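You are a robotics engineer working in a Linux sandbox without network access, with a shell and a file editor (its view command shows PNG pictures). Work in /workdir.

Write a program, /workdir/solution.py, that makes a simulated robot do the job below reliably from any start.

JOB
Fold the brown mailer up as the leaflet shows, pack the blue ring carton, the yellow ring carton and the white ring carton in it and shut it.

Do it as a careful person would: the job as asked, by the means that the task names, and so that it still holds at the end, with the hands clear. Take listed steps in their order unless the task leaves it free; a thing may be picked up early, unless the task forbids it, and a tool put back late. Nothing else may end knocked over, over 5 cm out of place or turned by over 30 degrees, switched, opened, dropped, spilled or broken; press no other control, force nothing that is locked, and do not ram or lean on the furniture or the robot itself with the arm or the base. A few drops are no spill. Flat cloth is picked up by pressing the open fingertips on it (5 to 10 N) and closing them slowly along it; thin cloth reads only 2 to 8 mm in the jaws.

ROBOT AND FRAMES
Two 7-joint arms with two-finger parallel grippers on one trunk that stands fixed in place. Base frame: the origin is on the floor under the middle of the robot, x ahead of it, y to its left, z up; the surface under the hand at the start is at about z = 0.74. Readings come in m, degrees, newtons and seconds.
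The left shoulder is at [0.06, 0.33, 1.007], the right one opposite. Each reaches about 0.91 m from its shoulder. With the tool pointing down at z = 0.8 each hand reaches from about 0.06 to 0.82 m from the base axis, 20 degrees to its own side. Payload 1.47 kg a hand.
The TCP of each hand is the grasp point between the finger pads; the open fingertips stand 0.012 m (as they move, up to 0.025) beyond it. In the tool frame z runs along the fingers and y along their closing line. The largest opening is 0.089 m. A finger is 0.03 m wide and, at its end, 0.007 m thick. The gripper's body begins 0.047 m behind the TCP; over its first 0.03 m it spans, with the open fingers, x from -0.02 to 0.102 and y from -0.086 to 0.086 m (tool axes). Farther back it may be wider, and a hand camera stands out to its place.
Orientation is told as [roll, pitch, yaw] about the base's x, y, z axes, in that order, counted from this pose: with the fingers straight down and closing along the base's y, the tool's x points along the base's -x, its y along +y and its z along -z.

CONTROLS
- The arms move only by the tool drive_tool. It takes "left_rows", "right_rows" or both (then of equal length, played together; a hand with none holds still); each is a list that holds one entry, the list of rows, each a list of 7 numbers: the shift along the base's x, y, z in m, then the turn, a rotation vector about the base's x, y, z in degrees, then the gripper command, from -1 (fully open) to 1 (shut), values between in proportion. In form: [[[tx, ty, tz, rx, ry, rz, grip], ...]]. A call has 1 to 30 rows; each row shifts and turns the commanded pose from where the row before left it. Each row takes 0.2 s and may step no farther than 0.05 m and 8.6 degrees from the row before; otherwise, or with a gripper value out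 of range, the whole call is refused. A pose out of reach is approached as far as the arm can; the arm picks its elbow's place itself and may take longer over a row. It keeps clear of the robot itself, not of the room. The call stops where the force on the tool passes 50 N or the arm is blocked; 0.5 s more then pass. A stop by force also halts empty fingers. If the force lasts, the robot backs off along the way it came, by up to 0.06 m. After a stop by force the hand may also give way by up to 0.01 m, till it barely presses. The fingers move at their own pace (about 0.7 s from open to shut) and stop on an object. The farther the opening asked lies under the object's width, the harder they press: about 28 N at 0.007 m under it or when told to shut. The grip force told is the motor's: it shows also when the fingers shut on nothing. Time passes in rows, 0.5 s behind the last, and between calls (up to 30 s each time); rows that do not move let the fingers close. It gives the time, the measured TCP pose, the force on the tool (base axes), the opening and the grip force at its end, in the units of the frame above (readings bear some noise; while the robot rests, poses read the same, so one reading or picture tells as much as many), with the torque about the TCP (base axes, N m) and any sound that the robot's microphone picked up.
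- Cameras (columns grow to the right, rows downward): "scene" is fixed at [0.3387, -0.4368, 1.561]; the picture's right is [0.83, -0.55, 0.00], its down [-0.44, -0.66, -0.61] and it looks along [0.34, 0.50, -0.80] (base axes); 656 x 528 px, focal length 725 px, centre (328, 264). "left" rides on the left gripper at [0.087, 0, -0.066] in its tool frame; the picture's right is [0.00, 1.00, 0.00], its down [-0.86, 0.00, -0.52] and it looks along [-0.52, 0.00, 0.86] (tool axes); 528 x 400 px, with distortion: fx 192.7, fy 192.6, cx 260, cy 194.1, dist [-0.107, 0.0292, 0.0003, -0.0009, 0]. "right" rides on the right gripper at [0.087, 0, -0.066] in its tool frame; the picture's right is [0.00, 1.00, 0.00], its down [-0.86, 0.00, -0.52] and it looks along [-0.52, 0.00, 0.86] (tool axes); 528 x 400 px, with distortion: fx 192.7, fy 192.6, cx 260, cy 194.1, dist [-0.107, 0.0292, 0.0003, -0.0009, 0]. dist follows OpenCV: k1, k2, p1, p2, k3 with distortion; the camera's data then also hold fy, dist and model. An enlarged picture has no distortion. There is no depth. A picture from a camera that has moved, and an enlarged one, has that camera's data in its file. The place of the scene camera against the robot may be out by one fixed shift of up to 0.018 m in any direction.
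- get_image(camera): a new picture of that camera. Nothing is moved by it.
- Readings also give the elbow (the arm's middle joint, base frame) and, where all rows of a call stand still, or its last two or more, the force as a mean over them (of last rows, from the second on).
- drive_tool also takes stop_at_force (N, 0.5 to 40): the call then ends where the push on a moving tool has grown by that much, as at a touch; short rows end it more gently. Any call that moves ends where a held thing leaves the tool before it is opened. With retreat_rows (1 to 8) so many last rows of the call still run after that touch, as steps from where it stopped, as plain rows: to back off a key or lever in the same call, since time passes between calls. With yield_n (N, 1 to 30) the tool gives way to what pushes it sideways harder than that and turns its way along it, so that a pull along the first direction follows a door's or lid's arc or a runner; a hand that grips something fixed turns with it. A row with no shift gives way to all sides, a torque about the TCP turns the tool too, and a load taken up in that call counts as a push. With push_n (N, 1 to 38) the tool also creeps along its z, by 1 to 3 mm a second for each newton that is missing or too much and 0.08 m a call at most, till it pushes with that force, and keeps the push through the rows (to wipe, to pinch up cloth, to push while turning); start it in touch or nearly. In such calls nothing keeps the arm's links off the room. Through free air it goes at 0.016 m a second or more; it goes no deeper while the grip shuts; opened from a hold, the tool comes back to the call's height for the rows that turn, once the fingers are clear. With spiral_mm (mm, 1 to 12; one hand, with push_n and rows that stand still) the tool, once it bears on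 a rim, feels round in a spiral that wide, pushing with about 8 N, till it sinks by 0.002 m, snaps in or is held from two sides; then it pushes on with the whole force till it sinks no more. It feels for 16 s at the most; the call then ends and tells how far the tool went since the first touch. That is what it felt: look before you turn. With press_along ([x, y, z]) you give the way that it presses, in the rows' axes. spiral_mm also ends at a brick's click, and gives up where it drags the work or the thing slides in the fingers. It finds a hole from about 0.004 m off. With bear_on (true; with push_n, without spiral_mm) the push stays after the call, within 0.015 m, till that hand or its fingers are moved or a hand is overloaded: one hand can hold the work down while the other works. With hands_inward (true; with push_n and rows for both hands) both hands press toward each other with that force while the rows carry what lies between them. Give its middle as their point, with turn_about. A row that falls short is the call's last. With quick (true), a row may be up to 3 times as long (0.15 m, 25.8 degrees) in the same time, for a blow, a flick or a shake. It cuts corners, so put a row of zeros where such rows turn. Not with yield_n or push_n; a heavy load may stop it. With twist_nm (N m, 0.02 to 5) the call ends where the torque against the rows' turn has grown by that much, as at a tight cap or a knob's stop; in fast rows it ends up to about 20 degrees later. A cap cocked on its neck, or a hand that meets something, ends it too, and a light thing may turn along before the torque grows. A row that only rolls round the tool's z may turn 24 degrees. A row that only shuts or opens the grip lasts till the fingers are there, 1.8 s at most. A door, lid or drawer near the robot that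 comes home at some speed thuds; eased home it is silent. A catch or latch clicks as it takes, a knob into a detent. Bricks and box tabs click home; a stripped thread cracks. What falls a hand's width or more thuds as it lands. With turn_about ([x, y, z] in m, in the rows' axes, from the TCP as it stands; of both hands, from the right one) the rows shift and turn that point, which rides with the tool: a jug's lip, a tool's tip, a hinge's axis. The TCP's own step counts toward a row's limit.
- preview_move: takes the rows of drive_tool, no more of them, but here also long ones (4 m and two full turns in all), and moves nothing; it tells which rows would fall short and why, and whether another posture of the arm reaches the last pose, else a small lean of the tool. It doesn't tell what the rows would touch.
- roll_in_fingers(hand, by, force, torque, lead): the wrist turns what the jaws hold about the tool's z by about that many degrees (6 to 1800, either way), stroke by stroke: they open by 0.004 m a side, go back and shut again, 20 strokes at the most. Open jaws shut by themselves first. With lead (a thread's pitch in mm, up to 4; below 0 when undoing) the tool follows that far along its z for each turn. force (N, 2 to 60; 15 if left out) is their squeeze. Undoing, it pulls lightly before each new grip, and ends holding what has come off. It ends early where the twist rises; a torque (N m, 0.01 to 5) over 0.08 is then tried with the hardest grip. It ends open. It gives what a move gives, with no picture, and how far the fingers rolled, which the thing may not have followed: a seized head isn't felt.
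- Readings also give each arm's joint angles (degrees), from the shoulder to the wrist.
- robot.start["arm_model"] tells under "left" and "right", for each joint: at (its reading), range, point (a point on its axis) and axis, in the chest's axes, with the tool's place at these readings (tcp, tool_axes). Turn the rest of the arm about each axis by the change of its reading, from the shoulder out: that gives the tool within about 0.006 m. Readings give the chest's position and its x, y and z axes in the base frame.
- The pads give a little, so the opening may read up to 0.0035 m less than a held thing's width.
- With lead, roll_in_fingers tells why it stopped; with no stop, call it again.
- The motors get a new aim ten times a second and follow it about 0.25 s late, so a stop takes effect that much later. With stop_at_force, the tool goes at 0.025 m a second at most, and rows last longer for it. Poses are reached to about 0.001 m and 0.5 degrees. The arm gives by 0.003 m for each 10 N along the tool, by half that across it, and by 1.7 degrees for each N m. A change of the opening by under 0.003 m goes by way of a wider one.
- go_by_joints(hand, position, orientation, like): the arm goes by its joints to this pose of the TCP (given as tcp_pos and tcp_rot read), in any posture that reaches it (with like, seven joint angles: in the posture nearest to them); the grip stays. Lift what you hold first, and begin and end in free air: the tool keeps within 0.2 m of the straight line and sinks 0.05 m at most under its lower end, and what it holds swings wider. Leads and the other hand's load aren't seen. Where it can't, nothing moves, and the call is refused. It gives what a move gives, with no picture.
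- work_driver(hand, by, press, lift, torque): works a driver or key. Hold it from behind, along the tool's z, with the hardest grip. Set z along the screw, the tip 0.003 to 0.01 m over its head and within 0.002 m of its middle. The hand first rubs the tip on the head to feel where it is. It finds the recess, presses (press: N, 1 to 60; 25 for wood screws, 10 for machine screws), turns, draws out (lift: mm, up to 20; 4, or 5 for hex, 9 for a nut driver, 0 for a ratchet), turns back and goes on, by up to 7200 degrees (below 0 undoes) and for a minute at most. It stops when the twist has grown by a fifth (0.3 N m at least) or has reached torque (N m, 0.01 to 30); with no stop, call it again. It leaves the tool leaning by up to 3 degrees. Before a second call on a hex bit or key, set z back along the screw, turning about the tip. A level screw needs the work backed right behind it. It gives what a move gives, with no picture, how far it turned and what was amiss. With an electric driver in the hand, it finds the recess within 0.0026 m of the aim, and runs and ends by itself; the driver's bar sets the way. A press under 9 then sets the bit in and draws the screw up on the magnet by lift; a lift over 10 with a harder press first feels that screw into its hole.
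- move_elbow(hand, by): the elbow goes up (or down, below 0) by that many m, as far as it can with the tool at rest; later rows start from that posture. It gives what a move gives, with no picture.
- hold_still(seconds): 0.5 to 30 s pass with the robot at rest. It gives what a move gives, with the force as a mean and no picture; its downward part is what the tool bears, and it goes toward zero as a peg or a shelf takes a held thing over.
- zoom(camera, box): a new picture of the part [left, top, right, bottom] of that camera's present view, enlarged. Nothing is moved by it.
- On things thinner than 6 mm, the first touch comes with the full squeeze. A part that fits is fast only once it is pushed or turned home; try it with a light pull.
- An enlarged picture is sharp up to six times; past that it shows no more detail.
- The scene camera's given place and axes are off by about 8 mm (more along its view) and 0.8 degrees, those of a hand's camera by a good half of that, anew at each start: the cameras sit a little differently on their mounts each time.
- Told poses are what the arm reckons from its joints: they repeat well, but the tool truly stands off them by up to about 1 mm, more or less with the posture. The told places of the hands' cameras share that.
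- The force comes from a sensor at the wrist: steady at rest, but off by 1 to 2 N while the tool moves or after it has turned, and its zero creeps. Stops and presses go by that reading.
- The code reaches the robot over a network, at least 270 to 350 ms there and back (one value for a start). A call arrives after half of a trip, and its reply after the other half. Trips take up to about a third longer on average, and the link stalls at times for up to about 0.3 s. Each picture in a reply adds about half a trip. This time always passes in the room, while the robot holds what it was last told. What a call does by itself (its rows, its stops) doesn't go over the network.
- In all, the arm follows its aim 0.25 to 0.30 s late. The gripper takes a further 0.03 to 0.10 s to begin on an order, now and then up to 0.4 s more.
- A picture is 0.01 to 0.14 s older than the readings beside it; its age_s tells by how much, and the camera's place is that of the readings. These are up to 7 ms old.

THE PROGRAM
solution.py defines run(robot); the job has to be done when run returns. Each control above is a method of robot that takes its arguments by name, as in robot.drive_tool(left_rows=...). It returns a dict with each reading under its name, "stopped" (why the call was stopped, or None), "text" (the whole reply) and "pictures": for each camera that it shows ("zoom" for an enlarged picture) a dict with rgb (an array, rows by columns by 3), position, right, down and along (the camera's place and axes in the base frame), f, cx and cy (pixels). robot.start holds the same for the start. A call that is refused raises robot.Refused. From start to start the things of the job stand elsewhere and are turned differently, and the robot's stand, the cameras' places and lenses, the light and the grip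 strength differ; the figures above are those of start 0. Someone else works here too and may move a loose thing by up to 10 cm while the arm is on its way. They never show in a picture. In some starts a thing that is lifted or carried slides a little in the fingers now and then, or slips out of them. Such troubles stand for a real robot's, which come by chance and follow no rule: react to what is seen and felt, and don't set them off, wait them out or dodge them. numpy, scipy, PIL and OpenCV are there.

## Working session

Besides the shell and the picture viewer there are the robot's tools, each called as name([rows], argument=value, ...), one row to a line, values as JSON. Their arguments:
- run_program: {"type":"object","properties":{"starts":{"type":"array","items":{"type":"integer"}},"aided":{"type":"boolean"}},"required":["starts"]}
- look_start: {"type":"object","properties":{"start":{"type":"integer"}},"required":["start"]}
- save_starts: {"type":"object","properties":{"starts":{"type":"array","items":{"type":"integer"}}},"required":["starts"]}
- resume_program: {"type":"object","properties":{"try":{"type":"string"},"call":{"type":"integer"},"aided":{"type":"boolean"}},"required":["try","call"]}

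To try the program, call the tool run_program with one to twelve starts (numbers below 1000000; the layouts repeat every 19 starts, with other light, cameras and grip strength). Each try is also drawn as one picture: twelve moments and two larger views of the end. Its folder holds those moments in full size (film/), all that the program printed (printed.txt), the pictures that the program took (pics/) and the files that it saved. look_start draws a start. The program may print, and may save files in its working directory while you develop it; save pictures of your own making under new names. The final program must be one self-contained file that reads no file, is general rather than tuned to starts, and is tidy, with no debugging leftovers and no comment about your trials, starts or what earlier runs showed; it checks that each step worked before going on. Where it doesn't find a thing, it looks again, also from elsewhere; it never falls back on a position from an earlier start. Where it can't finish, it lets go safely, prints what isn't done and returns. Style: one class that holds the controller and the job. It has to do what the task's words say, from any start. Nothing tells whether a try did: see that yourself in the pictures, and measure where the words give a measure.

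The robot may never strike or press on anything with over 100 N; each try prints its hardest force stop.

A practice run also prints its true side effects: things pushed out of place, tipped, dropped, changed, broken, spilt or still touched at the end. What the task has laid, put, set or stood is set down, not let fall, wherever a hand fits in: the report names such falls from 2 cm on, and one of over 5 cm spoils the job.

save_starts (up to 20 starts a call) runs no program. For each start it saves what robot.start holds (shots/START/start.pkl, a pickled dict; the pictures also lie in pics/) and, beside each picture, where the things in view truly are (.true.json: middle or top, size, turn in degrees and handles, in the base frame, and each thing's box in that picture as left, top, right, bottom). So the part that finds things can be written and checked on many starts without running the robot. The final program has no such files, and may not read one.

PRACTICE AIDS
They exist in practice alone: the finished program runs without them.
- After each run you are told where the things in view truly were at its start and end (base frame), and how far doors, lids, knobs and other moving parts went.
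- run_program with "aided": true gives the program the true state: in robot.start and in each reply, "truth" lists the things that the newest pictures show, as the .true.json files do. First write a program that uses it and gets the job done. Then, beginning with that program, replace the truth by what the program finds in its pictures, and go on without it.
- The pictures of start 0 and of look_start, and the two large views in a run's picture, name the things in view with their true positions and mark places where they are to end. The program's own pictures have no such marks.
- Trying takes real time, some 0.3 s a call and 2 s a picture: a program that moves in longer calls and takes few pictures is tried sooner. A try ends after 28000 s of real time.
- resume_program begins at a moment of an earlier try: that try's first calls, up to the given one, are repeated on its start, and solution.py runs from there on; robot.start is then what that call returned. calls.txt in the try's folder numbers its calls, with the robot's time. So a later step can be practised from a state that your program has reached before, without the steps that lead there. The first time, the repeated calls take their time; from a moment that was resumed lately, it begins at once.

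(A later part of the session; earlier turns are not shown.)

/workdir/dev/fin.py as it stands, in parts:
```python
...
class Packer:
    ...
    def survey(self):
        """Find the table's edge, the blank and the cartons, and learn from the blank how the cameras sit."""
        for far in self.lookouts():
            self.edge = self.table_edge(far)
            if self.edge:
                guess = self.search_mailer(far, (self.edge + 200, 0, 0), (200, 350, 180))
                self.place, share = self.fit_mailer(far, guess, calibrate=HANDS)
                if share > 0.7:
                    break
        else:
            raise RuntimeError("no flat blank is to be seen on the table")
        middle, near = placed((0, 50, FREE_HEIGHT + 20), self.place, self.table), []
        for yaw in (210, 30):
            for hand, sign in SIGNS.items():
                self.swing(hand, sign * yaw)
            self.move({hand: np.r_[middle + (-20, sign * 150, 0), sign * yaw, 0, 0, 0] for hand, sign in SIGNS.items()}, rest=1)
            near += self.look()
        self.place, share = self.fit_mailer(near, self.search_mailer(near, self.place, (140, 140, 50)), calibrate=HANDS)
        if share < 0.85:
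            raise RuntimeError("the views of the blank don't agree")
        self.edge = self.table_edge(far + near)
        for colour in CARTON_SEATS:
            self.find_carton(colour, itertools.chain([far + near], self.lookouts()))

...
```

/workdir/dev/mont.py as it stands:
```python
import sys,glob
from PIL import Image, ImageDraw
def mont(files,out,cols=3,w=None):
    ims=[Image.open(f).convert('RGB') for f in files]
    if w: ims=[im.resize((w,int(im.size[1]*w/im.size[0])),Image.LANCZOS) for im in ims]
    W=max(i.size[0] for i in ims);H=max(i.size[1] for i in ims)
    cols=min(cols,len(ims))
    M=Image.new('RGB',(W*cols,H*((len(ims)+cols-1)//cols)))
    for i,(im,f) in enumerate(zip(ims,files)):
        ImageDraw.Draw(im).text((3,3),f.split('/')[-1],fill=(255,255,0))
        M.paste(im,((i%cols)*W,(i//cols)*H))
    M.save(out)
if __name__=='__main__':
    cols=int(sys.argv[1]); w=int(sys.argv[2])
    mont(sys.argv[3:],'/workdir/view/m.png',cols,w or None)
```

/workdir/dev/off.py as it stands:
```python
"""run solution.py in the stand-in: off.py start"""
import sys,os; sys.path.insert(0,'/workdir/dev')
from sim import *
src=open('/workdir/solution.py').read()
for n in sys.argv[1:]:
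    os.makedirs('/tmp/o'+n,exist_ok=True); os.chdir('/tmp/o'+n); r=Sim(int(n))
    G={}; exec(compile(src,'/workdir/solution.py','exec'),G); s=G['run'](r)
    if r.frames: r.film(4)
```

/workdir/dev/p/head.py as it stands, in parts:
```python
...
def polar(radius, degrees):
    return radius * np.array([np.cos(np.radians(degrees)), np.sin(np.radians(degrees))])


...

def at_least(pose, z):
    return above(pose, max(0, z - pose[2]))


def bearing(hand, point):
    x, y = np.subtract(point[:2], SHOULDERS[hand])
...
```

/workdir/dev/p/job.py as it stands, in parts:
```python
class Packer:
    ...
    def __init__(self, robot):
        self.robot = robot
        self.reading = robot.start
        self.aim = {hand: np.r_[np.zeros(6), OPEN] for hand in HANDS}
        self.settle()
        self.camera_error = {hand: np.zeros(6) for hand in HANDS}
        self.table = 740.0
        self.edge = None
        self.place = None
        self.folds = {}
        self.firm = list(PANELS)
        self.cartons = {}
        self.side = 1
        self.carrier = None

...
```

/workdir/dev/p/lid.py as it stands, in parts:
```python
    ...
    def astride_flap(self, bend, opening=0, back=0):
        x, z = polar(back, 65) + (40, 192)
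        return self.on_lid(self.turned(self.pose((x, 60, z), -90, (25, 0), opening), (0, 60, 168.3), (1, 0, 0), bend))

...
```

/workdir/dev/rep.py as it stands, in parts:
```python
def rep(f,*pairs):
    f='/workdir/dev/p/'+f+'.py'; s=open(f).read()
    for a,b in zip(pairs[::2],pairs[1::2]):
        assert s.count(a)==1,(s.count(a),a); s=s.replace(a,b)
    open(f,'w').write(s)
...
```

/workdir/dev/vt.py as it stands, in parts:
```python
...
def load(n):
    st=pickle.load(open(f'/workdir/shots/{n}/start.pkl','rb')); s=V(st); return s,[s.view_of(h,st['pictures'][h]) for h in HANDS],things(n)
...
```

```bash
cd /workdir/dev; cat p/carry.py p/fold.py
```

```text
    # ---- Cartons ----

    def grasps(self, hand, carton):
        """The poses from which the hand can grip a carton, across its width and across its length, leaning if it must."""
        outward, grasps = bearing(hand, carton.place), []
        middle = outward + SIGNS[hand] * 98
        for turn, width, back in zip((0, 90), carton.size, (12, 0)):
            yaw = middle + wrap(carton.place[2] + turn - middle, 180)
            inward = polar(-np.sign(np.cos(np.radians(yaw - outward))), yaw)
            poses = [np.r_[carton.place[:2] - polar(back, yaw), self.table + 12, yaw, lean * inward, width + 26] for lean in (0, 15, 30)]
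            grasps += [pose for pose in poses if in_reach(hand, above(pose, FREE_HEIGHT))][:1]
        if not grasps:
            raise RuntimeError("the carton is out of reach")
        return grasps

    def pick(self, colour):
        """Look at a carton from close by and grip it."""
        carton = self.cartons[colour]
        hand = "left" if carton.place[1] > WORK_Y else "right"
        for _ in range(TRIES):
            hover = self.grasps(hand, carton)[0]
            self.travel({hand: np.r_[above(hover, 90)[:6], OPEN]})
            carton = self.find_carton(colour, self.lookouts([hand]))
            grasp = self.grasps(hand, carton)[0]
            grasp[3] = self.aim[hand][3] + wrap(grasp[3] - self.aim[hand][3])
            if np.linalg.norm((grasp - self.aim[hand])[:2]) < 30:
                break
        self.travel({hand: grasp}, height=75)
        self.grip(hand, grasp[6] - 34, rest=2)
        if abs(self.opening(hand) - (grasp[6] - 27)) > 4:
            self.grip(hand, grasp[6])
            raise RuntimeError("the fingers don't hold the carton by its sides")
        self.carrier = hand
        return hand

    def set_down(self, depth):
        """Lower the carried carton by up to depth, till it touches, and let it go; gives how far that was."""
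        hand, self.carrier = self.carrier, None
        start = self.aim[hand]
        if self.opening(hand) > start[6] + 2:
            self.shift(hand, (0, 0, -depth), step=3.5, stop_at_force=3)
        if self.opening(hand) < start[6] + 2:
            return 0
        self.grip(hand, self.opening(hand) + 7, rest=1)
        return start[2] - self.aim[hand][2]

    def parking_spot(self, hand, colour):
        """A free spot at the table's edge, beside the work area."""
        blank = placed(np.vstack([points for points, _ in folded({}).values()]), self.place, self.table)[:, :2]
        others = np.array([carton.place[:2] for name, carton in self.cartons.items() if name != colour])
        for offset in range(380, 600, 15):
            spot = np.array([self.edge + 65, WORK_Y + SIGNS[hand] * offset])
            if np.linalg.norm(others - spot, axis=1).min() > 85 and np.linalg.norm(blank - spot, axis=1).min() > 60:
                return spot
        raise RuntimeError("there is no free spot for the carton")

    def in_the_way(self, colour):
        x, y, _ = self.cartons[colour].place
        return abs(y - WORK_Y) < 355 or x > self.edge + 200

    def clear_away(self, colour):
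        if not self.in_the_way(colour):
            return
        hand = self.pick(colour)
        spot, lifted = self.parking_spot(hand, colour), above(self.aim[hand], 38)
        turn = rotation([0, 0, 1], SIGNS[hand] * 90 - lifted[3])[:2, :2]
        over = np.r_[spot + turn @ (lifted[:2] - self.cartons[colour].place[:2]), lifted[2], SIGNS[hand] * 90, turn @ lifted[4:6], lifted[6]]
        lane = min(lifted[1], WORK_Y + 180)
        self.move({hand: [lifted, np.r_[lifted[0] - 20, lane, lifted[2:]], np.r_[over[0], lane, over[2:]], over]}, step=25)
        if self.set_down(42) < 15:
            raise RuntimeError("the carton did not get to the table")
        self.cartons[colour].place[:2] = spot
        self.move({hand: np.r_[at_least(over, self.table + FREE_HEIGHT)[:6], self.aim[hand][6]]})
        self.find_carton(colour, self.lookouts([hand]))
        self.travel({hand: self.home(hand, self.aim[hand][3])})
        if self.in_the_way(colour):
            raise RuntimeError("the carton still lies in the way")

    def pack(self, colour):
        self.side = 1
        hand, (x, y) = self.pick(colour), CARTON_SEATS[colour]
        lifted = above(self.aim[hand], 74)

        def over_seat():
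            return self.pose((x, y - 12, 86), opening=lifted[6])

        lane, over = self.place[1] + np.clip(lifted[1] - self.place[1], -200, 200), over_seat()
        self.move({hand: [lifted, np.r_[over[0], lane, lifted[2:]], np.r_[over[0], lane, over[2:]], over]}, step=25)
        self.locate()
        self.travel({hand: over_seat()}, height=80)
        if self.set_down(76) < 52:
            raise RuntimeError("the carton did not get to the mailer's floor")
        self.shift(hand, (0, 0, 90))
        self.cartons[colour].place[:2] = self.pose((x, y, 0))[:2]
        offset = self.find_carton(colour, self.lookouts([hand])).place[:2] - self.place[:2]
        self.inspect()
        if abs(offset @ self.along((1, 0, 0))[:2]) > 70 or abs(offset @ self.along((0, 1, 0))[:2]) > 38:
            raise RuntimeError("the carton doesn't lie in the mailer")

    # ---- Sliding the blank ----

    def cage(self, hold, place, slack, height):
        """Poses with each hand's fingers in a notch of the blank; hold gives the notches and the hands' yaws against it."""
        return {hand: np.r_[placed([*notch + slack * np.sign(notch), height + 1.2], place, self.table),
                            place[2] + yaw, polar(11 * np.sign(notch[0]), place[2] + 90), 0]
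                for hand, notch, yaw in zip(HANDS, *hold)}

    def cage_fits(self, hold, place):
        poses = self.cage(hold, place, 0, 0)
        across = poses["left"] - poses["right"]
        nearest = self.edge + 4 - 9 * abs(np.cos(np.radians(place[2])))
        return across[1] > 0.55 * abs(across[0]) and all(
            pose[0] > nearest and in_reach(hand, pose) and 5 < spin(hand, pose) < 250 for hand, pose in poses.items())

    def plan_stroke(self, goal):
        """The hold that takes the blank farthest toward goal, and the places on its way."""
        middles = [place + np.r_[polar(50, place[2]), 0] for place in (self.place, goal)]
        if abs(self.place[2]) > 65:
            middles.insert(1, np.r_[self.edge + 175, np.sign(self.place[2]) * np.array([-60, 55])])
        way = [middle - np.r_[polar(50, middle[2]), 0] for start, end in zip(middles, middles[1:])
               for middle in np.linspace(start, end, int(np.linalg.norm((end - start) * (1, 1, 3.5)) / 4.5) + 2)]
        holds = itertools.product([*NOTCH_PAIRS, *NOTCH_PAIRS[:, ::-1]], itertools.product((0, 180, -180, 360), (0, -180, 180, -360)))
        strokes = [(hold, list(itertools.takewhile(lambda place: self.cage_fits(hold, place), way))) for hold in holds]
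        return max(strokes, key=lambda stroke: len(stroke[1]))

    def slide_blank(self):
        """Bring the blank square before the robot, with its front wall hanging over the table's edge."""
        goal = np.array([self.edge + 84, WORK_Y, 0])
        self.inspect()
        for _ in range(8):
            if (abs(self.place - goal) < (4, 12, 2.5)).all():
                return
            hold, way = self.plan_stroke(goal)
            if not way:
                break
            self.travel(self.cage(hold, way[0], 7, 70), height=70)
            self.locate()
            if (abs(wrap(self.place - way[0])) > (8, 8, 3)).any():
                continue
            way[0] = way[0] + wrap(self.place - way[0])
            self.travel(self.cage(hold, way[0], 7, 8), height=35)
            self.settle()
            self.move(self.cage(hold, way[0], 7, 0), step=4)
            stages = [(way[0], 7), (way[0], 7), (way[0], 4), *((place, 0.7) for place in way), (way[-1], 5)]
            self.move({hand: [self.cage(hold, *stage, 0)[hand] for stage in stages] for hand in HANDS}, step=7, push_n=3)
            self.move(self.cage(hold, way[-1], 7, 70))
            self.settle()
            self.place = way[-1]
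            self.locate()
        raise RuntimeError("the blank did not get to its place")

    # ---- Back and front walls ----

    def behind_lid(self, angle):
        y, z = polar(125, angle) + polar(np.interp(angle, (15, 90), (26, 15)), angle - 90) + (57.4, 1.5)
        return self.pose((100, y, z), np.interp(angle, (60, 120), (-90, -180)), (np.interp(angle, (60, 120), (62, 50)), 0))

    def on_back_wall(self, angle, x=75, radius=45):
        y, z = polar(radius, angle) + polar(5.5, angle - 90) + (57.4, 1.5)
        return self.pose((x, y, z), -180, (40, 0), at=(-12, 5, -4))

    def under_front_wall(self, angle):
        y, z = polar(51, angle) + polar(1.5, angle - 90) + (57.4, 1.5)
        lean, depth = np.interp(angle, (40, 100), (-20, -10)), np.interp(angle, (0, 100), (24, 18))
        return self.pose((65, -y, z), -270, (10, lean), at=(0, -13.5, -depth))

    def on_front_wall(self, angle):
        y, z = polar(45, angle) + polar(1.5, angle - 90) + (57.4, 1.5)
        return self.pose((75, -y, z), -270, (10, -10), at=(14, -6.5, 0))

    def overbend(self, on_wall, angles):
        """Push a wall far past upright, so that it springs back to nearly upright."""
        for angle in angles:
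            self.move({"right": on_wall(angle)}, step=3)
            if np.linalg.norm(self.force("right")) > 28:
                break

    def raise_back_wall(self):
        """Tip the blank over the table's edge, get under the lid, hold the base down and swing the lid up."""
        self.side = 1
        self.travel({"left": self.pose((-25, -106, 12), 0, (-10, 0), at=(-14, 0, 0)),
                     "right": self.pose((150, 180, 19), -90, (62, 0))}, height=60)
        self.shift("left", (0, 0, -20), step=2.5, rest=2)
        self.move({"right": self.pose((100, 180, 19), -90, (62, 0))}, step=15)
        self.shift("left", (0, 0, 20), step=3)
        self.travel({"left": self.pose((-15, -35, 23), 0, (0, -30), OPEN, at=(14, 0, 0))}, height=45)
        self.press("left", 20)
        self.move({"right": [self.behind_lid(angle) for angle in range(20, 121, 5)]}, step=11)
        self.move({"right": [self.on_back_wall(120, x, radius) for x, radius in ((85, 95), (75, 62), (75, 45))]}, step=10)
        self.overbend(self.on_back_wall, (150, 155, 160, 165, 170))
        away = [self.pose(point, -180, (45, 0)) for point in ((80, 70, 45), (100, 140, 45), (190, 140, 60))]
        self.move({"right": [self.on_back_wall(angle) for angle in (150, 135, 120)] + away}, step=12)
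        self.let_go("left")
        self.firm = [name for name in PANELS if name[0] in ("outer", "top", "inner")]
        self.confirm({("back", 0): (70, 50), ("lid", 0): (0, -30)})

    def raise_front_wall(self):
        """Hold the base down and lift the wall from below the table's edge."""
        self.travel({"left": self.pose((-50, 2, 9), 0, (0, -6), OPEN, at=(14, 0, 0))}, height=70)
        self.press("left", 6)
        self.travel({"right": self.pose((120, -135, 40), -270, (0, -20))}, height=60)
        self.move({"right": [self.pose(point, -270, (10, -20)) for point in ((67, -134, 10), (61, -121, -27))]}, step=12)
        self.move({"right": [self.under_front_wall(angle) for angle in range(0, 101, 10)]}, step=5)
        self.overbend(self.on_front_wall, (120, 140, 146))
        self.move({"right": [self.on_front_wall(angle) for angle in (135, 120, 100, 80, 60)]}, step=12)
        self.shift("right", self.along((0, -15, 40)))
        self.let_go("left")
        self.confirm({("front", 0): (70, 50)})

    # ---- Ears ----

    def hold_front_wall(self):
        self.travel({self.holder: self.pose((-55, -66, 24), 270, (-10, 0), 50)}, height=75)
        self.move({self.holder: self.pose((-55, -57.4, 24), 270, (-10, 0), CARD)}, step=3)
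        self.pinch(self.holder, "front wall")
        self.shift(self.holder, (0, 0, -2.5), rest=1)

    def on_ear(self, end, angle, radius=36):
        """Behind the back (end 1) or front (end -1) ear, which is bent by this angle."""
        x, y = polar(radius, angle) + polar(1.5, angle - 90)
        lean = (np.interp(angle, (30, 120), (28, 5)), np.interp(angle, (50, 140), (0, -27))) if end > 0 else (5, 0)
        return self.pose((92.6 + x, end * (59 - y + 6.5 * np.cos(np.radians(angle))), 27), -270, lean, at=(-15, 0, -2))

    def fold_ears(self, side):
        self.side = side
        self.hold_front_wall()
        for end, bend in ((1, 174), (-1, 153)):
            start = self.on_ear(end, 0, 33) + np.r_[self.along((0, end * 38, 0)), 0, 0, 0, 0]
            self.travel({self.worker: start + np.r_[self.along((20, 0, 50)), 0, 0, 0, 0]}, height=65)
            self.move({self.worker: start}, step=20)
            self.move({self.worker: [self.on_ear(end, angle) for angle in np.linspace(0, bend, 12)]}, step=10)
            way = [self.on_ear(end, angle) for angle in (140, 110, 80, 50)]
            self.move({self.worker: way + [above(self.on_ear(end, 30, 75), 50)]}, step=20)
        self.let_go(self.holder)
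        self.confirm({("back ear", side): (80, 55), ("front ear", side): (80, 55)})

    # ---- Side walls ----

    def hold_side_wall(self, y, z, lean):
        self.travel({self.holder: self.pose((-97, y, z), 0, (0, lean), 36)}, height=80)
        self.move({self.holder: self.pose((-92.4, y, z), 0, (0, lean))}, step=2)
        self.pinch(self.holder, "side wall")
        self.shift(self.holder, (0, 0, -2))

    def on_side_wall(self, x, z, lean=0, opening=60):
        """The back edge of the inner fingertip at (x, z)."""
        return self.pose((x, -3, z), 0, (lean, 0), opening, at=(0, opening / 2 + 6.5, 0))

    def under_side_wall(self, angle):
        x, z = polar(110, angle) + (104.3, -np.interp(angle, (20, 90), (26, 20)))
        return self.on_side_wall(x, z, np.interp(angle, (20, 45), (0, 10)))

    def over_side_wall(self, angle):
        x, z = polar(np.interp(angle, (0, 90), (40, 49)), 90 + angle) + polar(np.interp(angle, (0, 90), (1.5, 5)), angle)
        return self.on_side_wall(95.8 + x, 56.5 + z, 10)

    def astride_side_wall(self, angle):
        x, z = polar(np.interp(angle, (100, 150), (40, 46)), 90 + angle) + polar(1.5, angle)
        x, z = x + 89, z + np.interp(angle, (160, 180), (56.5, 59))
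        lean = np.interp(angle, (110, 160), (10, 0))
        opening = (np.interp(angle, (100, 130), (108, 97.3)) - x) / np.cos(np.radians(lean))
        return self.pose((x, -3, z), 0, (lean, 0), opening, at=(0, opening / 2, 0))

    def lift_side_wall(self):
        """Tip the mailer with the holding hand, get a finger under the flat side wall and push it upright."""
        level = self.aim[self.holder]
        tilted = [above(self.turned(level, (-95.8, 0, 0), (0, -1, 0), tilt), tilt / 3) for tilt in range(8)]
        self.travel({self.worker: self.on_side_wall(228, 5)}, height=70)
        self.move({self.holder: tilted[1::2]}, rest=1)
        self.move({self.worker: self.on_side_wall(212, 8)}, step=5)
        self.move({self.worker: [self.under_side_wall(angle) for angle in range(20, 91, 5)], self.holder: tilted[6::-1]}, step=12)

    def square_walls(self):
        """Pull the front and back walls upright by their ears, then hold them so by the ears of the other side."""
        worker, holder = self.worker, self.holder
        self.travel({worker: self.pose((98, 7, 30), opening=30)}, height=120)
        self.move({worker: self.pose((92.6, 7, 30), opening=CARD)}, step=2)
        self.pinch(worker, "ears")
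        self.press(worker, 24, 26, self.along((0, -4, 0)))
        self.grip(holder, 30)
        self.travel({holder: self.pose((2, -2, 9), 270, (-12, 0), 7, at=(-14, 0, 0))}, height=70)
        self.press(holder, 6, 26)
        eased = above(self.measured(worker), 3.3)
        self.move({worker: eased}, step=4, rest=1)
        for _ in range(3):
            missing = eased[2] - self.measured(worker)[2]
            if missing > 0.4:
                self.shift(worker, (0, 0, missing), rest=1)
        self.let_go(holder)
        self.travel({holder: self.pose((-97, 2, 18), opening=30)}, height=80)
        self.move({holder: self.pose((-92.6, 2, 18), opening=10)}, step=2)
        self.press(holder, 15)
        self.pinch(holder, "ears")

    def roll_side_wall(self):
        """Roll the upright wall's inner half over the ears, squeeze it down and press its tabs home with the palm."""
        hand = self.worker
        self.move({hand: [self.over_side_wall(angle) for angle in range(10, 91, 10)]}, step=10)
        self.move({hand: [self.astride_side_wall(angle) for angle in (100, 110, 120, 130, 140, 150, 158, 166, 173, 180)]}, step=3)
        self.grip(hand, 0, rest=2)
        for _ in range(TRIES):
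            if self.opening(hand) > 11:
                self.move({hand: [self.pose((92.4, -3, 16), 0, (lean, 0)) for lean in (4, 8, 4, 0, -3, 0)]}, rest=2)
        if not 7 < self.opening(hand) < 11:
            raise RuntimeError("the inner wall did not go down")
        leaning, seating = self.pose((92.4, 10, 34), 0, (0, -35), 12), self.pose((92.4, 28, 23), 0, (0, -35), 9.5)
        self.grip(hand, 12)
        self.move({hand: [leaning, seating]}, step=6)
        self.press(hand, 8, 24)
        self.move({hand: seating}, step=6)
        self.move({hand: [np.r_[leaning[:6], 30], self.pose((92.4, -3, 24), opening=30)]}, step=10)
        self.let_go(*HANDS)
        self.folds.update({("front", 0): 87, ("back", 0): 87, ("lid", 0): -15})
        self.firm += [("base", 0)]
        self.confirm({(name, self.side): (90, 70) for name in ("outer", "top", "inner")})

    def make_first_side_wall(self):
        self.side = -1
        self.hold_front_wall()
        self.lift_side_wall()
        away = [self.on_side_wall(215, 60), self.on_side_wall(215, 120)]
        self.move({self.worker: [self.under_side_wall(angle) for angle in (75, 60, 45)] + away})
        self.square_walls()
        self.grip(self.worker, 10)
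        self.travel({self.worker: self.on_side_wall(222, 20, 10)}, height=110)
        self.move({self.worker: [self.under_side_wall(angle) for angle in range(30, 91, 5)]}, step=12)
        self.roll_side_wall()

    def make_second_side_wall(self):
        self.side = 1
        self.hold_side_wall(-3, 26, 0)
        self.lift_side_wall()
        self.roll_side_wall()
```

```bash
cd /workdir/dev; cat p/lid.py p/tail.py p/dbg.py; cat mk.sh fin.sh m_early.py rep.py
```

```text
    # ---- Lid ----

    def on_lid(self, pose):
        """A pose made for an upright lid, leaned back with the open lid."""
        return self.turned(pose, (0, 60, 56.8), (-1, 0, 0), 17)

    def astride_flap(self, bend, opening=0, back=0):
        x, z = polar(back, 65) + (40, 192)
        return self.on_lid(self.turned(self.pose((x, 60, z), -90, (25, 0), opening), (0, 60, 168.3), (1, 0, 0), bend))

    def bend_flap(self):
        self.side = -1
        self.hold_side_wall(-28, 35, -12)
        self.travel({"left": self.astride_flap(0, 60, 50)}, height=235)
        self.move({"left": self.astride_flap(0, 60)}, step=20)
        self.pinch("left", "flap")
        self.move({"left": [self.astride_flap(bend) for bend in np.linspace(7, 105, 15)]}, step=10)
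        self.move({"left": [self.astride_flap(bend) for bend in np.linspace(98, 56, 7)]}, step=10)
        self.grip("left", 30)
        self.move({"left": [self.astride_flap(56, 30, 50), self.pose((150, -10, 200), -90, (20, 0), 30)]})
        self.let_go("right")
        self.confirm({("lid", 0): (-15, -30), ("flap", 0): (55, 30)})

    def astride_wing(self, bend, opening=0, back=0):
        x, z = polar(back, 45) + (115, 123)
        return self.on_lid(self.turned(self.pose((x, 60, z), -90, (45, 0), opening), (84.4, 60, 0), (0, 0, -1), bend))

    def on_wing(self, x, forward, opening=42):
        """The inner corner of the front finger's pad at this offset from the wing's crease."""
        return self.on_lid(self.pose((84.4 + x, 60 - forward, 118), -90, (50, 0), opening, at=(15, -opening / 2, 0)))

    def fold_wing(self, side):
        """Twist the wing forward, then squeeze it flat against the lid, from where it springs back to square."""
        self.side = side
        hand = self.worker
        self.hold_side_wall(-28, 35, -12)
        self.travel({hand: self.astride_wing(0, 46, 55)}, height=150)
        self.move({hand: self.astride_wing(0, 46)}, step=20)
        self.pinch(hand, "wing")
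        self.move({hand: [self.astride_wing(bend) for bend in np.linspace(7, 84, 12)]}, step=10)
        self.move({hand: [self.astride_wing(bend) for bend in np.linspace(77, 42, 6)]}, step=10)
        self.grip(hand, 26)
        self.move({hand: [self.astride_wing(42, 26, 50), self.on_wing(56, 24), self.on_wing(42, 8)]}, step=20)
        self.move({hand: [self.on_wing(28, 20), self.on_wing(16, 25), self.on_wing(0, 24)]}, step=8)
        self.move({hand: [self.on_wing(-12, 24, 32), self.on_wing(-22, 21, 26), self.on_wing(-28, 15, 18)]}, step=6)
        self.move({hand: self.on_wing(-28, 6, 7)}, step=4, rest=1)
        self.move({hand: [self.on_wing(-26, 20, 34), self.on_wing(0, 30), self.on_wing(45, 30)]}, step=15)
        self.let_go(self.holder)
        self.confirm({("lid", 0): (-15, -30), ("wing", side): (90, 70)})

    def over_box(self, y, z, lean, opening):
        """The middle of the front fingertip at (y, z), with the jaws closing from front to back."""
        pose = self.pose((22, y, z), -90, (12, 0), opening, at=(-12, -opening / 2 - 3.2, -1.5))
        return self.turned(pose, (0, y, z), (1, 0, 0), lean)

    def on_flap(self, gape, bend, opening=30):
        """The front fingertip on the outside of the flap, with the lid open by gape and the flap bent by bend."""
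        slope = gape - bend
        y, z = polar(111.5, gape) + polar(np.interp(slope, (-85, 50), (26, 33)), slope) + polar(5, slope + 90)
        return self.over_box(np.interp(bend, (75, 95), (56.5, 61)) - y, 56.8 + z, np.interp(slope, (-10, 40), (15, 0)), opening)

    def behind_box(self, *point):
        return self.pose(point, 180, (-14, 10), 80, at=(-16, 0, -4))

    def shut_lid(self):
        """Lead the lid down by its flap and tuck that behind the front wall, while the other hand backs the box."""
        self.side = -1
        self.travel({"right": self.behind_box(-215, 85, 50)}, height=90)
        self.travel({"left": self.on_flap(120, 55)}, height=225)
        self.move({"left": [self.on_flap(gape, np.interp(gape, (80, 105), (72, 55))) for gape in (*range(110, 49, -10), 42)]}, step=10)
        self.move({"right": [self.behind_box(-10, 85, 40), self.behind_box(-10, 61, 40)]}, step=25)
        for stage in ((39, 85, 40), (37, 96, 50), (34, 106, 60), (26, 106, 70), (18, 104, 70)):
            self.move({"left": self.on_flap(*stage)}, step=4)
        for stage in ((-54, 63, 3, 66), (-72, 62, 3, 86), (-72, 48, 8, 86), (-64, 44, 9, 66)):
            self.move({"left": self.over_box(*stage)}, step=4)
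        self.let_go(*HANDS)
        self.folds.update({("flap", 0): 90})
        self.confirm({("lid", 0): (90, 75)})
        self.travel({"left": self.pose((0, -36, 80))}, height=80)
        self.shift("left", (0, 0, -22), step=2, stop_at_force=10, rest=2)
        self.shift("left", (0, 0, 30), step=5)
        self.confirm({("lid", 0): (90, 85)})


def run(robot):
    Packer(robot).work()

import sys,pickle,traceback,time
SH={'front wall':'F','back wall':'B','lid':'lid','tuck flap':'tuck'}; KEY={'front wall':('front',0),'back wall':('back',0),'lid':('lid',0),'tuck flap':('flap',0)}
for sd,sg in (('left',-1),('right',1)):
    for a,b_,c in (('front ear','fe','front ear'),('back ear','be','back ear'),('outer wall','o','outer'),('wall top','t','top'),('inner wall','i','inner'),('lid wing','w','wing')):
        SH[sd+' '+a]=sd[0].upper()+b_; KEY[sd+' '+a]=(c,sg)
fm=lambda v,d=0:'('+' '.join(f'{x:.{d}f}' for x in v)+')'
class Dbg(Packer):
    CHEAT=False
    def __init__(s,real):
        s.log=open('log.txt','w'); s.fake=type(real).__name__=='Sim'; s.shown={}; s.T={}; s.n=0; s.nl=0; s.heard=''; rec=open('rec.txt','w')
        def note(r):
            t=r.get('truth') or []
            s.T.update({x['name']:x for x in (t['things'] if isinstance(t,dict) else t)})
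            if r.get('heard'): s.heard+=f" [{r['heard']}]"
            if r.get('stopped'): s.heard+=f" <{r['stopped'][8:90]}>"
            if 'left_tcp_pos' in r: print(repr([[list(map(float,r[h+x])) for x in ('_tcp_pos','_tcp_rot','_joint angles')] for h in HANDS]),file=rec,flush=True)
            return r
        class W:
            Refused=real.Refused; start=real.start
            def __getattr__(w,n):
                def f(**k):
                    r=getattr(real,n)(**k); s.n+=1; return note(r)
                return f
        note(real.start)
        if 'left_tcp_pos' not in real.start: W.start=W().hold_still(seconds=0.5)
        Packer.__init__(s,W()); s.real=real
    def true_place(s,name='brown mailer'):
        m=s.T.get(name); return m and np.array([m['centre'][0]*1000,m['centre'][1]*1000,wrap(m['yaw']+90)])
    def true_folds(s): return {v:s.T['brown mailer '+k]['now'] for k,v in KEY.items() if 'brown mailer '+k in s.T}
    def out(s,*a): print(*a,file=s.log,flush=True)
    def say(s,tag,hs=HANDS):
        pl=np.zeros(3) if s.place is None else s.place; M=rotation([0,0,1],pl[2]-90); o=np.r_[pl[:2],s.table]
        t=f"{s.n} {tag} t{s.reading['time_s']:.0f} "
        for h in HANDS:
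            if h in hs or np.linalg.norm(s.force(h))>8: t+=h[0].upper()+fm((s.measured(h)[:3]-o)@M)+'f'+fm(s.force(h)@M)+(f"w{s.opening(h):.1f} " if 1<s.opening(h)<88 else ' ')
        m=s.T.get('brown mailer')
        if m:
            u='M'+fm((np.array(m['centre'])*1000-o)@M)+f"{wrap(s.true_place()[2]-pl[2]):.0f}/{m['tilt']:.0f} "
            if u!=s.shown.get('M'): t+=u; s.shown['M']=u
        for k,v in SH.items():
            if 'brown mailer '+k in s.T:
                a=s.T['brown mailer '+k]['now']
                if abs(a-s.shown.get(v,0))>0.9: t+=f'{v}={a:.0f} '; s.shown[v]=a
        for c in CARTON_SEATS:
            m=s.T.get(c+' ring carton')
            if m:
                u=np.r_[np.array(m['centre'])*1000,m['yaw']+90,m['tilt']]
                if abs(u-s.shown.get(c,0)).max()>2.5: t+=c[0]+fm(u)+' '; s.shown[c]=u
        if s.fake and s.real.notes: t+=' !'+' '.join(f'{k}={v:.0f}' for k,v in s.real.notes.items()); s.real.notes={}
        s.out(t.replace('-0 ','0 ').replace('-0)','0)')+s.heard); s.heard=''
    def where(s):
        f=sys._getframe(2); n=[]
        while f and f.f_code.co_name not in ('attempt','main'):
            if f.f_code.co_name!='move': n.append((f.f_code.co_name,f.f_lineno-f.f_code.co_firstlineno))
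            f=f.f_back
        small=('shift','grip','pinch','press','travel','overbend','let_go','inspect','set_down','lookouts')
        i=next((i for i,x in enumerate(n) if x[0] not in small),len(n)-1)
        return (f'{n[i][0]}+{n[i][1]}'+(':'+n[i-1][0] if i else '')) if n else 'main'
    def move(s,ways,*a,**k):
        try: return Packer.move(s,ways,*a,**k)
        finally: s.say(s.where(),ways)
    def state(s):
        r=lambda v:None if v is None else np.round(v,3).tolist()
        return dict(aim={h:r(v) for h,v in s.aim.items()},camera_error={h:r(v) for h,v in s.camera_error.items()},table=s.table,edge=r(s.edge),place=r(s.place),folds=s.folds,firm=s.firm,cartons={c:(r(v.place),v.size) for c,v in s.cartons.items()},side=s.side)
    def restore(s,d):
        s.__dict__.update(d); s.place=np.array(s.place); s.aim={h:np.array(v) for h,v in s.aim.items()}; s.camera_error={h:np.array(v) for h,v in s.camera_error.items()}
        s.cartons={c:SimpleNamespace(place=np.array(p),size=z) for c,(p,z) in s.cartons.items()}
    def attempt(s,words,*a):
        print(repr((words,s.n,s.state())),file=open('states.txt','a')); s.out('==',words,s.n); return Packer.attempt(s,words,*a)
    def let_go_safely(s):
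        s.out('TROUBLE',str(sys.exc_info()[1])[:200])
        if not s.fake: s.robot.get_image(camera='scene')
        Packer.let_go_safely(s)
    def look(s,hands=HANDS):
        if s.fake: return []
        P={h:s.robot.get_image(camera=h)['pictures'][h] for h in hands}
        pickle.dump(dict(pics={h:{**p,'rgb':cv2.imencode('.png',p['rgb'])[1]} for h,p in P.items()},state=s.state(),reading={k:v for k,v in s.reading.items() if k.endswith(('_pos','_rot','width'))},T=s.T,where=s.where()),open(f'look{s.n:03d}.pkl','wb'))
        return [s.view_of(h,p) for h,p in P.items()]
    def fit_mailer(s,views,place,calibrate=()):
        if s.fake: return s.true_place()+s.noise(),1
        p,q=Packer.fit_mailer(s,views,place,calibrate); t=s.true_place()
        s.out('  fit',fm(p,1),f'q{q:.2f}','' if t is None else 'err'+fm(wrap(p-t),1),*(fm(s.camera_error[h],1) for h in calibrate))
        if s.CHEAT and not calibrate and (q<0.7 or (abs(wrap(p-t))>(3,3,2)).any()): s.out('  CHEAT place'); return t,1
        return p,q
    def noise(s): return 0
    def seen_fold(s,views,name):
        t=s.true_folds().get(name)
        if s.fake: return t
        a=Packer.seen_fold(s,views,name); s.out('  fold',name,a,'true',t)
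        return t if s.CHEAT and t is not None else a
    def seen_carton(s,views,c):
        t=s.true_place(c+' ring carton'); tr=SimpleNamespace(place=t,size=CARTON_LIES[0])
        if s.fake: return tr
        f=Packer.seen_carton(s,views,c); e=None if t is None or not f else np.r_[(f.place-t)[:2],wrap((f.place-t)[2],180)]
        s.out('  carton',c,f and f'{fm(f.place)} {f.size} {f.score:.2f}','' if e is None else 'err'+fm(e,1))
        if s.CHEAT and t is not None and (not f or abs(e).max()>8 or f.size!=tr.size): s.out('  CHEAT carton'); return tr
        return f
    def table_edge(s,v):
        e=s.real.edge*1000 if s.fake else Packer.table_edge(s,v); s.out('  edge',e); return e
    def search_mailer(s,*a): return s.true_place() if s.fake else Packer.search_mailer(s,*a)
    def main(s): s.work()
def run(robot):
    s=Dev(robot)
    try: s.main()
    except Exception as e: s.out('EXC',[(f.name,f.lineno) for f in traceback.extract_tb(e.__traceback__)[1:]],repr(e)[:300])
    s.say('END'); s.out('FOLDS',{SH[k]:round(s.T['brown mailer '+k]['now']) for k in SH if 'brown mailer '+k in s.T})
    return s
#!/bin/bash
# dev build: stdin = class Dev(Dbg)
cd /workdir/dev/p; (cat head.py job.py move.py see.py carry.py fold.py lid.py dbg.py; cat) > /workdir/solution.py
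#!/bin/bash
cd /workdir/dev/p; cat head.py job.py move.py see.py carry.py fold.py lid.py tail.py > ${1:-/workdir/solution.py}
class Dev(Dbg):
    def steps(s): return Dbg.steps(s)[:5]
def rep(f,*pairs):
    f='/workdir/dev/p/'+f+'.py'; s=open(f).read()
    for a,b in zip(pairs[::2],pairs[1::2]):
        assert s.count(a)==1,(s.count(a),a); s=s.replace(a,b)
    open(f,'w').write(s)
def cut(f,a,b,new):
    f='/workdir/dev/p/'+f+'.py'; s=open(f).read(); i=s.index(a); j=s.index(b,i) if b else len(s); open(f,'w').write(s[:i]+new+s[j:])
```

```bash
cd /workdir; ls shots/9 shots/9/pics; python dev/mont.py 3 520 shots/9/pics/*.png shots/7/pics/*.png; cat shots/9/pics/*scene.true.json | head -c 1800
```

```text
shots/9:
pics
start.pkl

shots/9/pics:
000_left.json
000_left.png
000_left.true.json
000_right.json
000_right.png
000_right.true.json
000_scene.json
000_scene.png
000_scene.true.json
{"time_s": 0.0, "things": [{"name": "brown mailer", "centre": [0.613, -0.125, 0.741], "size": [0.191, 0.115, 0.003], "yaw": 131.0, "tilt": 0, "foot_top_z": [0.74, 0.743], "box": [206, 242, 316, 312]}, {"name": "blue ring carton", "centre": [0.454, 0.315, 0.754], "size": [0.038, 0.06, 0.028], "yaw": -16.0, "tilt": 0, "foot_top_z": [0.74, 0.768], "box": [333, 442, 374, 502]}, {"name": "brown mailer inside", "top": [0.61, -0.128, 0.743], "size": [0.147, 0.088], "yaw": 131.0}, {"name": "yellow ring carton", "centre": [0.6, 0.251, 0.754], "size": [0.038, 0.06, 0.028], "yaw": -44.0, "tilt": 0, "foot_top_z": [0.74, 0.768], "box": [215, 405, 269, 449]}, {"name": "white ring carton", "centre": [0.595, -0.439, 0.754], "size": [0.038, 0.06, 0.028], "yaw": 4.0, "tilt": 0, "foot_top_z": [0.74, 0.768], "box": [271, 178, 288, 202]}, {"name": "brown mailer right lid wing", "centre": [0.417, -0.157, 0.741],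 "handles": [[0.395, -0.152, 0.741]], "moves": "turns", "axis": [0.76, 0.65, 0.0], "pivot": [0.432, -0.171, 0.741], "now": 0.0, "shut_open": [90.0, 0.0], "box": [336, 249, 385, 273]}, {"name": "brown mailer lid", "centre": [0.486, -0.236, 0.741], "moves": "turns", "axis": [-0.65, 0.76, 0.0], "pivot": [0.528, -0.199, 0.741], "now": -0.0, "shut_open": [90.0, 0.0], "box": [280, 216, 377, 270]}, {"name": "brown mailer tuck flap", "centre": [0.426, -0.288, 0.741], "handles": [[0.413, -0.298, 0.741]], "moves": "turns", "axis": [-0.65, 0.76, 0.0], "pivot": [0.444, -0.272, 0.741], "now": -0.0, "shut_open": [90.0, 0.0], "box": [324, 211, 387, 247]}, {"name": "brown mailer right back ear", "centre": [0.473, -0.091, 0.741], "handles": [[0.463, -0.073, 0.741]], "moves": "turns", "axis": [0.76, 0.65, 0.0], "pivot": [0.488, -0.112, 0.741], "now": 0.0, "shut_open": [90.0, 0.0], "box": [316, 272, 349
```

View /workdir/view/m.png

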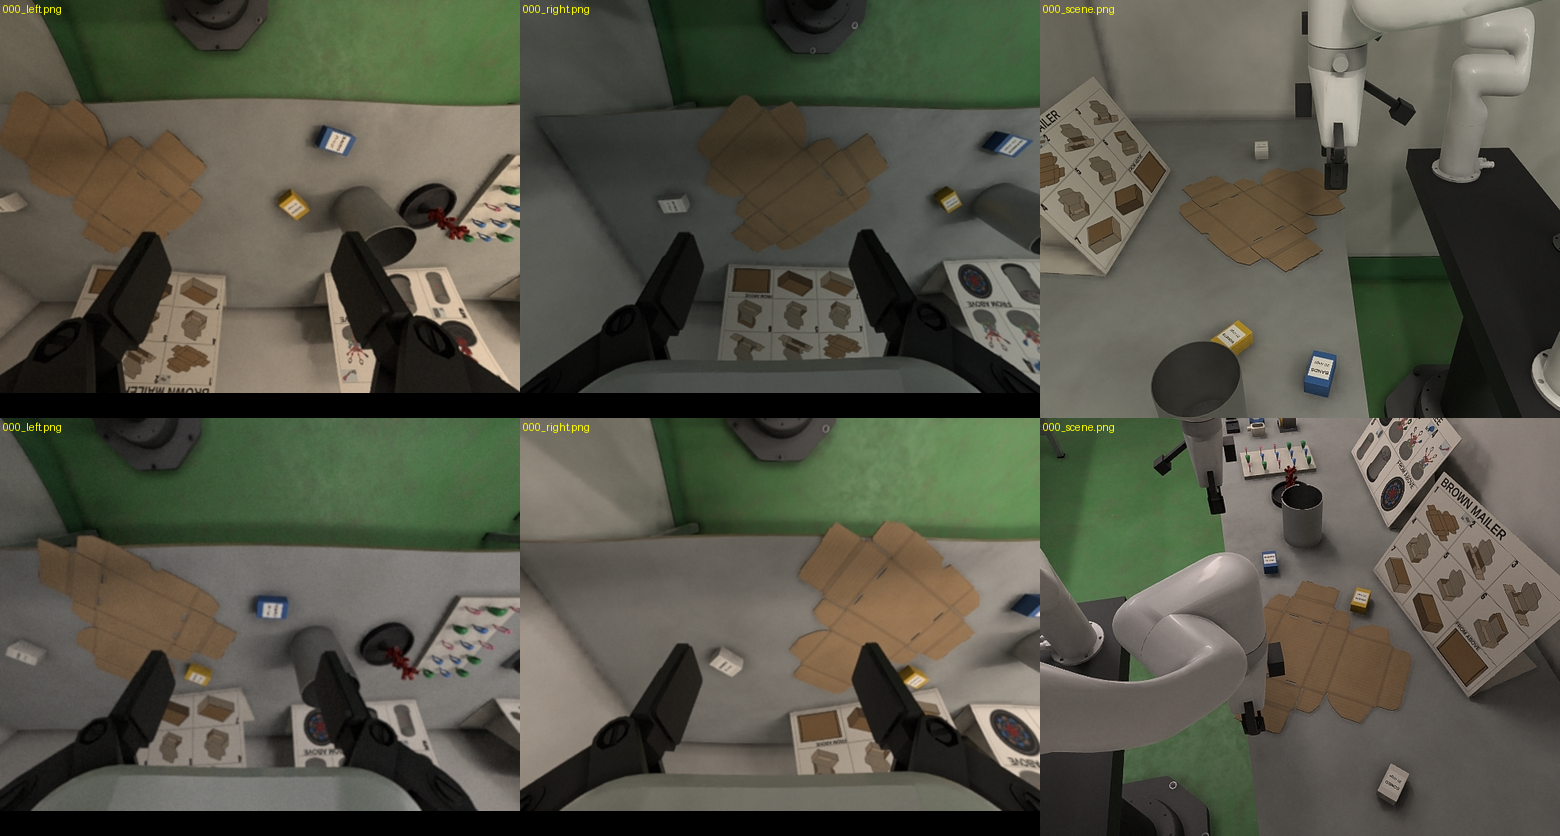

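```bash
cd /workdir/dev; export OMP_NUM_THREADS=1 OPENBLAS_NUM_THREADS=1
sed -i 's/WORK_Y/self.work_y/g' p/move.py p/carry.py p/fold.py; sed -i '/^WORK_Y/d' p/head.py
python - <<'E'
from rep import *
rep('job',"        self.edge = None\n","        self.edge = None\n        self.work_y = None\n")
rep('head',"\n\n\n\ndef at_least","\n\n\ndef at_least")
rep('see',"        for yaw in (210, 30):","        self.work_y = np.clip(middle[1] + 10, 0, 90)\n        for yaw in (210, 30):")
rep('dbg',"edge=r(s.edge),","edge=r(s.edge),work_y=r(s.work_y),")
rep('lid',"x, z = polar(back, 65) + (40, 192)","x, z = polar(back, 20) + (42, 193)","-90, (25, 0), opening), (0, 60, 168.3)","-90, (32, 0), opening), (0, 60, 168.3)",
 'self.astride_flap(0, 60, 50)}, height=235)','self.astride_flap(0, 60, 65)}, height=200)','self.astride_flap(56, 30, 50)','self.astride_flap(56, 30, 65)')
E
echo 'class Dev(Dbg): pass' | ./mk.sh
(python off.py 9 7 > /tmp/a.txt 2>&1 &) ; python off.py 8 13 > /tmp/b.txt 2>&1; sleep 15; cat /tmp/a.txt /tmp/b.txt; for n in 9 7 8 13; do echo "-- $n"; grep -E 'REACH|WIDE|NEAR|TROUBLE|FOLDS|EXC|END' /tmp/o$n/log.txt | sed -E 's/ t[0-9]+ .*!/ !/' | cut -c1-220; done
```

```text
The mailer is packed and shut.
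The mailer is packed and shut.
The mailer is packed and shut.
The mailer is packed and shut.
-- 9
3 survey+16 !WIDE right=533
27 pick+6:travel !WIDE right=475
28 pick+6:travel !WIDE right=475
29 pick+12:travel !WIDE right=475
30 pick+12:travel !WIDE right=475
31 pick+13:grip !WIDE right=475
32 clear_away+8 !WIDE right=475
33 clear_away+9:set_down !WIDE right=461 <in row 11 (right hand): the force on the tool changed by as much as was asked>
34 clear_away+9:set_down !WIDE right=461
35 clear_away+12 !WIDE right=461
36 clear_away+14:travel !WIDE right=461
245 pick+6:travel !WIDE right=460
246 pick+6:travel !WIDE right=460
247 pick+12:travel !WIDE right=460
248 pick+12:travel !WIDE right=460
249 pick+13:grip !WIDE right=460
251 pack+9 !WIDE right=460
291 bend_flap+6 !REACH left[5, 7]=38
292 bend_flap+7 !REACH left[5, 7]=17
353 END t807 L(-199 -34 155)f(0 0 0) R(205 -26 155)f(0 0 0)w79.9 M(0 0 2)0/0 
FOLDS {'F': 85, 'B': 91, 'lid': 91, 'tuck': 88, 'Lfe': 90, 'Lbe': 90, 'Lo': 90, 'Lt': 90, 'Li': 90, 'Lw': 93, 'Rfe': 90, 'Rbe': 90, 'Ro': 90, 'Rt': 90, 'Ri': 90, 'Rw': 92}
-- 7
335 END t750 L(-199 -35 155)f(0 0 0) R(205 -25 155)f(0 0 0)w79.9 M(0 0 2)0/0 
FOLDS {'F': 85, 'B': 91, 'lid': 91, 'tuck': 88, 'Lfe': 90, 'Lbe': 90, 'Lo': 90, 'Lt': 90, 'Li': 90, 'Lw': 93, 'Rfe': 90, 'Rbe': 90, 'Ro': 90, 'Rt': 90, 'Ri': 90, 'Rw': 92}
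-- 8
12 pick+12:travel !NEAR-flask/leftmouter=-20 flask/leftmouter=0
22 pick+12:travel !NEAR-flask/leftbox=-16 flask/leftbox=0
23 pick+13:grip !NEAR-flask/leftbox=-15 flask/leftbox=0
24 clear_away+8 !NEAR-flask/leftbox=-19 flask/leftbox=0
333 shut_lid+4:travel !REACH left[]=2
355 END t806 L(-200 -31 155)f(0 0 0) R(203 -29 155)f(0 0 0)w79.9 M(0 0 2)0/0 
FOLDS {'F': 85, 'B': 91, 'lid': 91, 'tuck': 88, 'Lfe': 90, 'Lbe': 90, 'Lo': 90, 'Lt': 90, 'Li': 90, 'Lw': 93, 'Rfe': 90, 'Rbe': 90, 'Ro': 90, 'Rt': 90, 'Ri': 90, 'Rw': 92}
-- 13
3 survey+16 !WIDE right=534
73 raise_front_wall+5 !REACH right[]=2
217 pick+12:travel !NEAR-flask/leftcam=-12 flask/leftcam=4
218 pick+13:grip !NEAR-flask/leftcam=-12 flask/leftcam=3
220 pack+9 !NEAR-flask/leftcam=-13 flask/leftcam=0
333 END t750 L(-199 -35 155)f(0 0 0) R(204 -25 155)f(0 0 0)w79.9 M(0 0 2)0/0 
FOLDS {'F': 85, 'B': 91, 'lid': 91, 'tuck': 88, 'Lfe': 90, 'Lbe': 90, 'Lo': 90, 'Lt': 90, 'Li': 90, 'Lw': 93, 'Rfe': 90, 'Rbe': 90, 'Ro': 90, 'Rt': 90, 'Ri': 90, 'Rw': 92}
```

```bash
cd /workdir; grep -l -i "preview" runs/*/calls.txt dev/*.py dev/old/* | head -20; grep -h -i -E "short|reach" runs/00[1-9]*/printed.txt runs/025*/printed.txt runs/025*/log.txt 2>/dev/null | cut -c1-420 | awk 'NR%7==1' | head -14; python -c "
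import pickle; s=pickle.load(open('shots/9/start.pkl','rb')); print(s['arm_model']['left']['range'],s['arm_model']['right']['range'])"
```

```text
right hand out of reach, approached as far as the arm can: row 6 (row 6: the arm is stretched; short by 0.029 m and 3.0 degrees)
[[-175.0, 175.0], [-116.0, 118.0], [-175.0, 175.0], [-3.0, 181.0], [-175.0, 175.0], [-95.0, 178.0], [-175.0, 175.0]] [[-175.0, 175.0], [-116.0, 118.0], [-175.0, 175.0], [-3.0, 181.0], [-175.0, 175.0], [-95.0, 178.0], [-175.0, 175.0]]grep: dev/old/p: Is a directory
```

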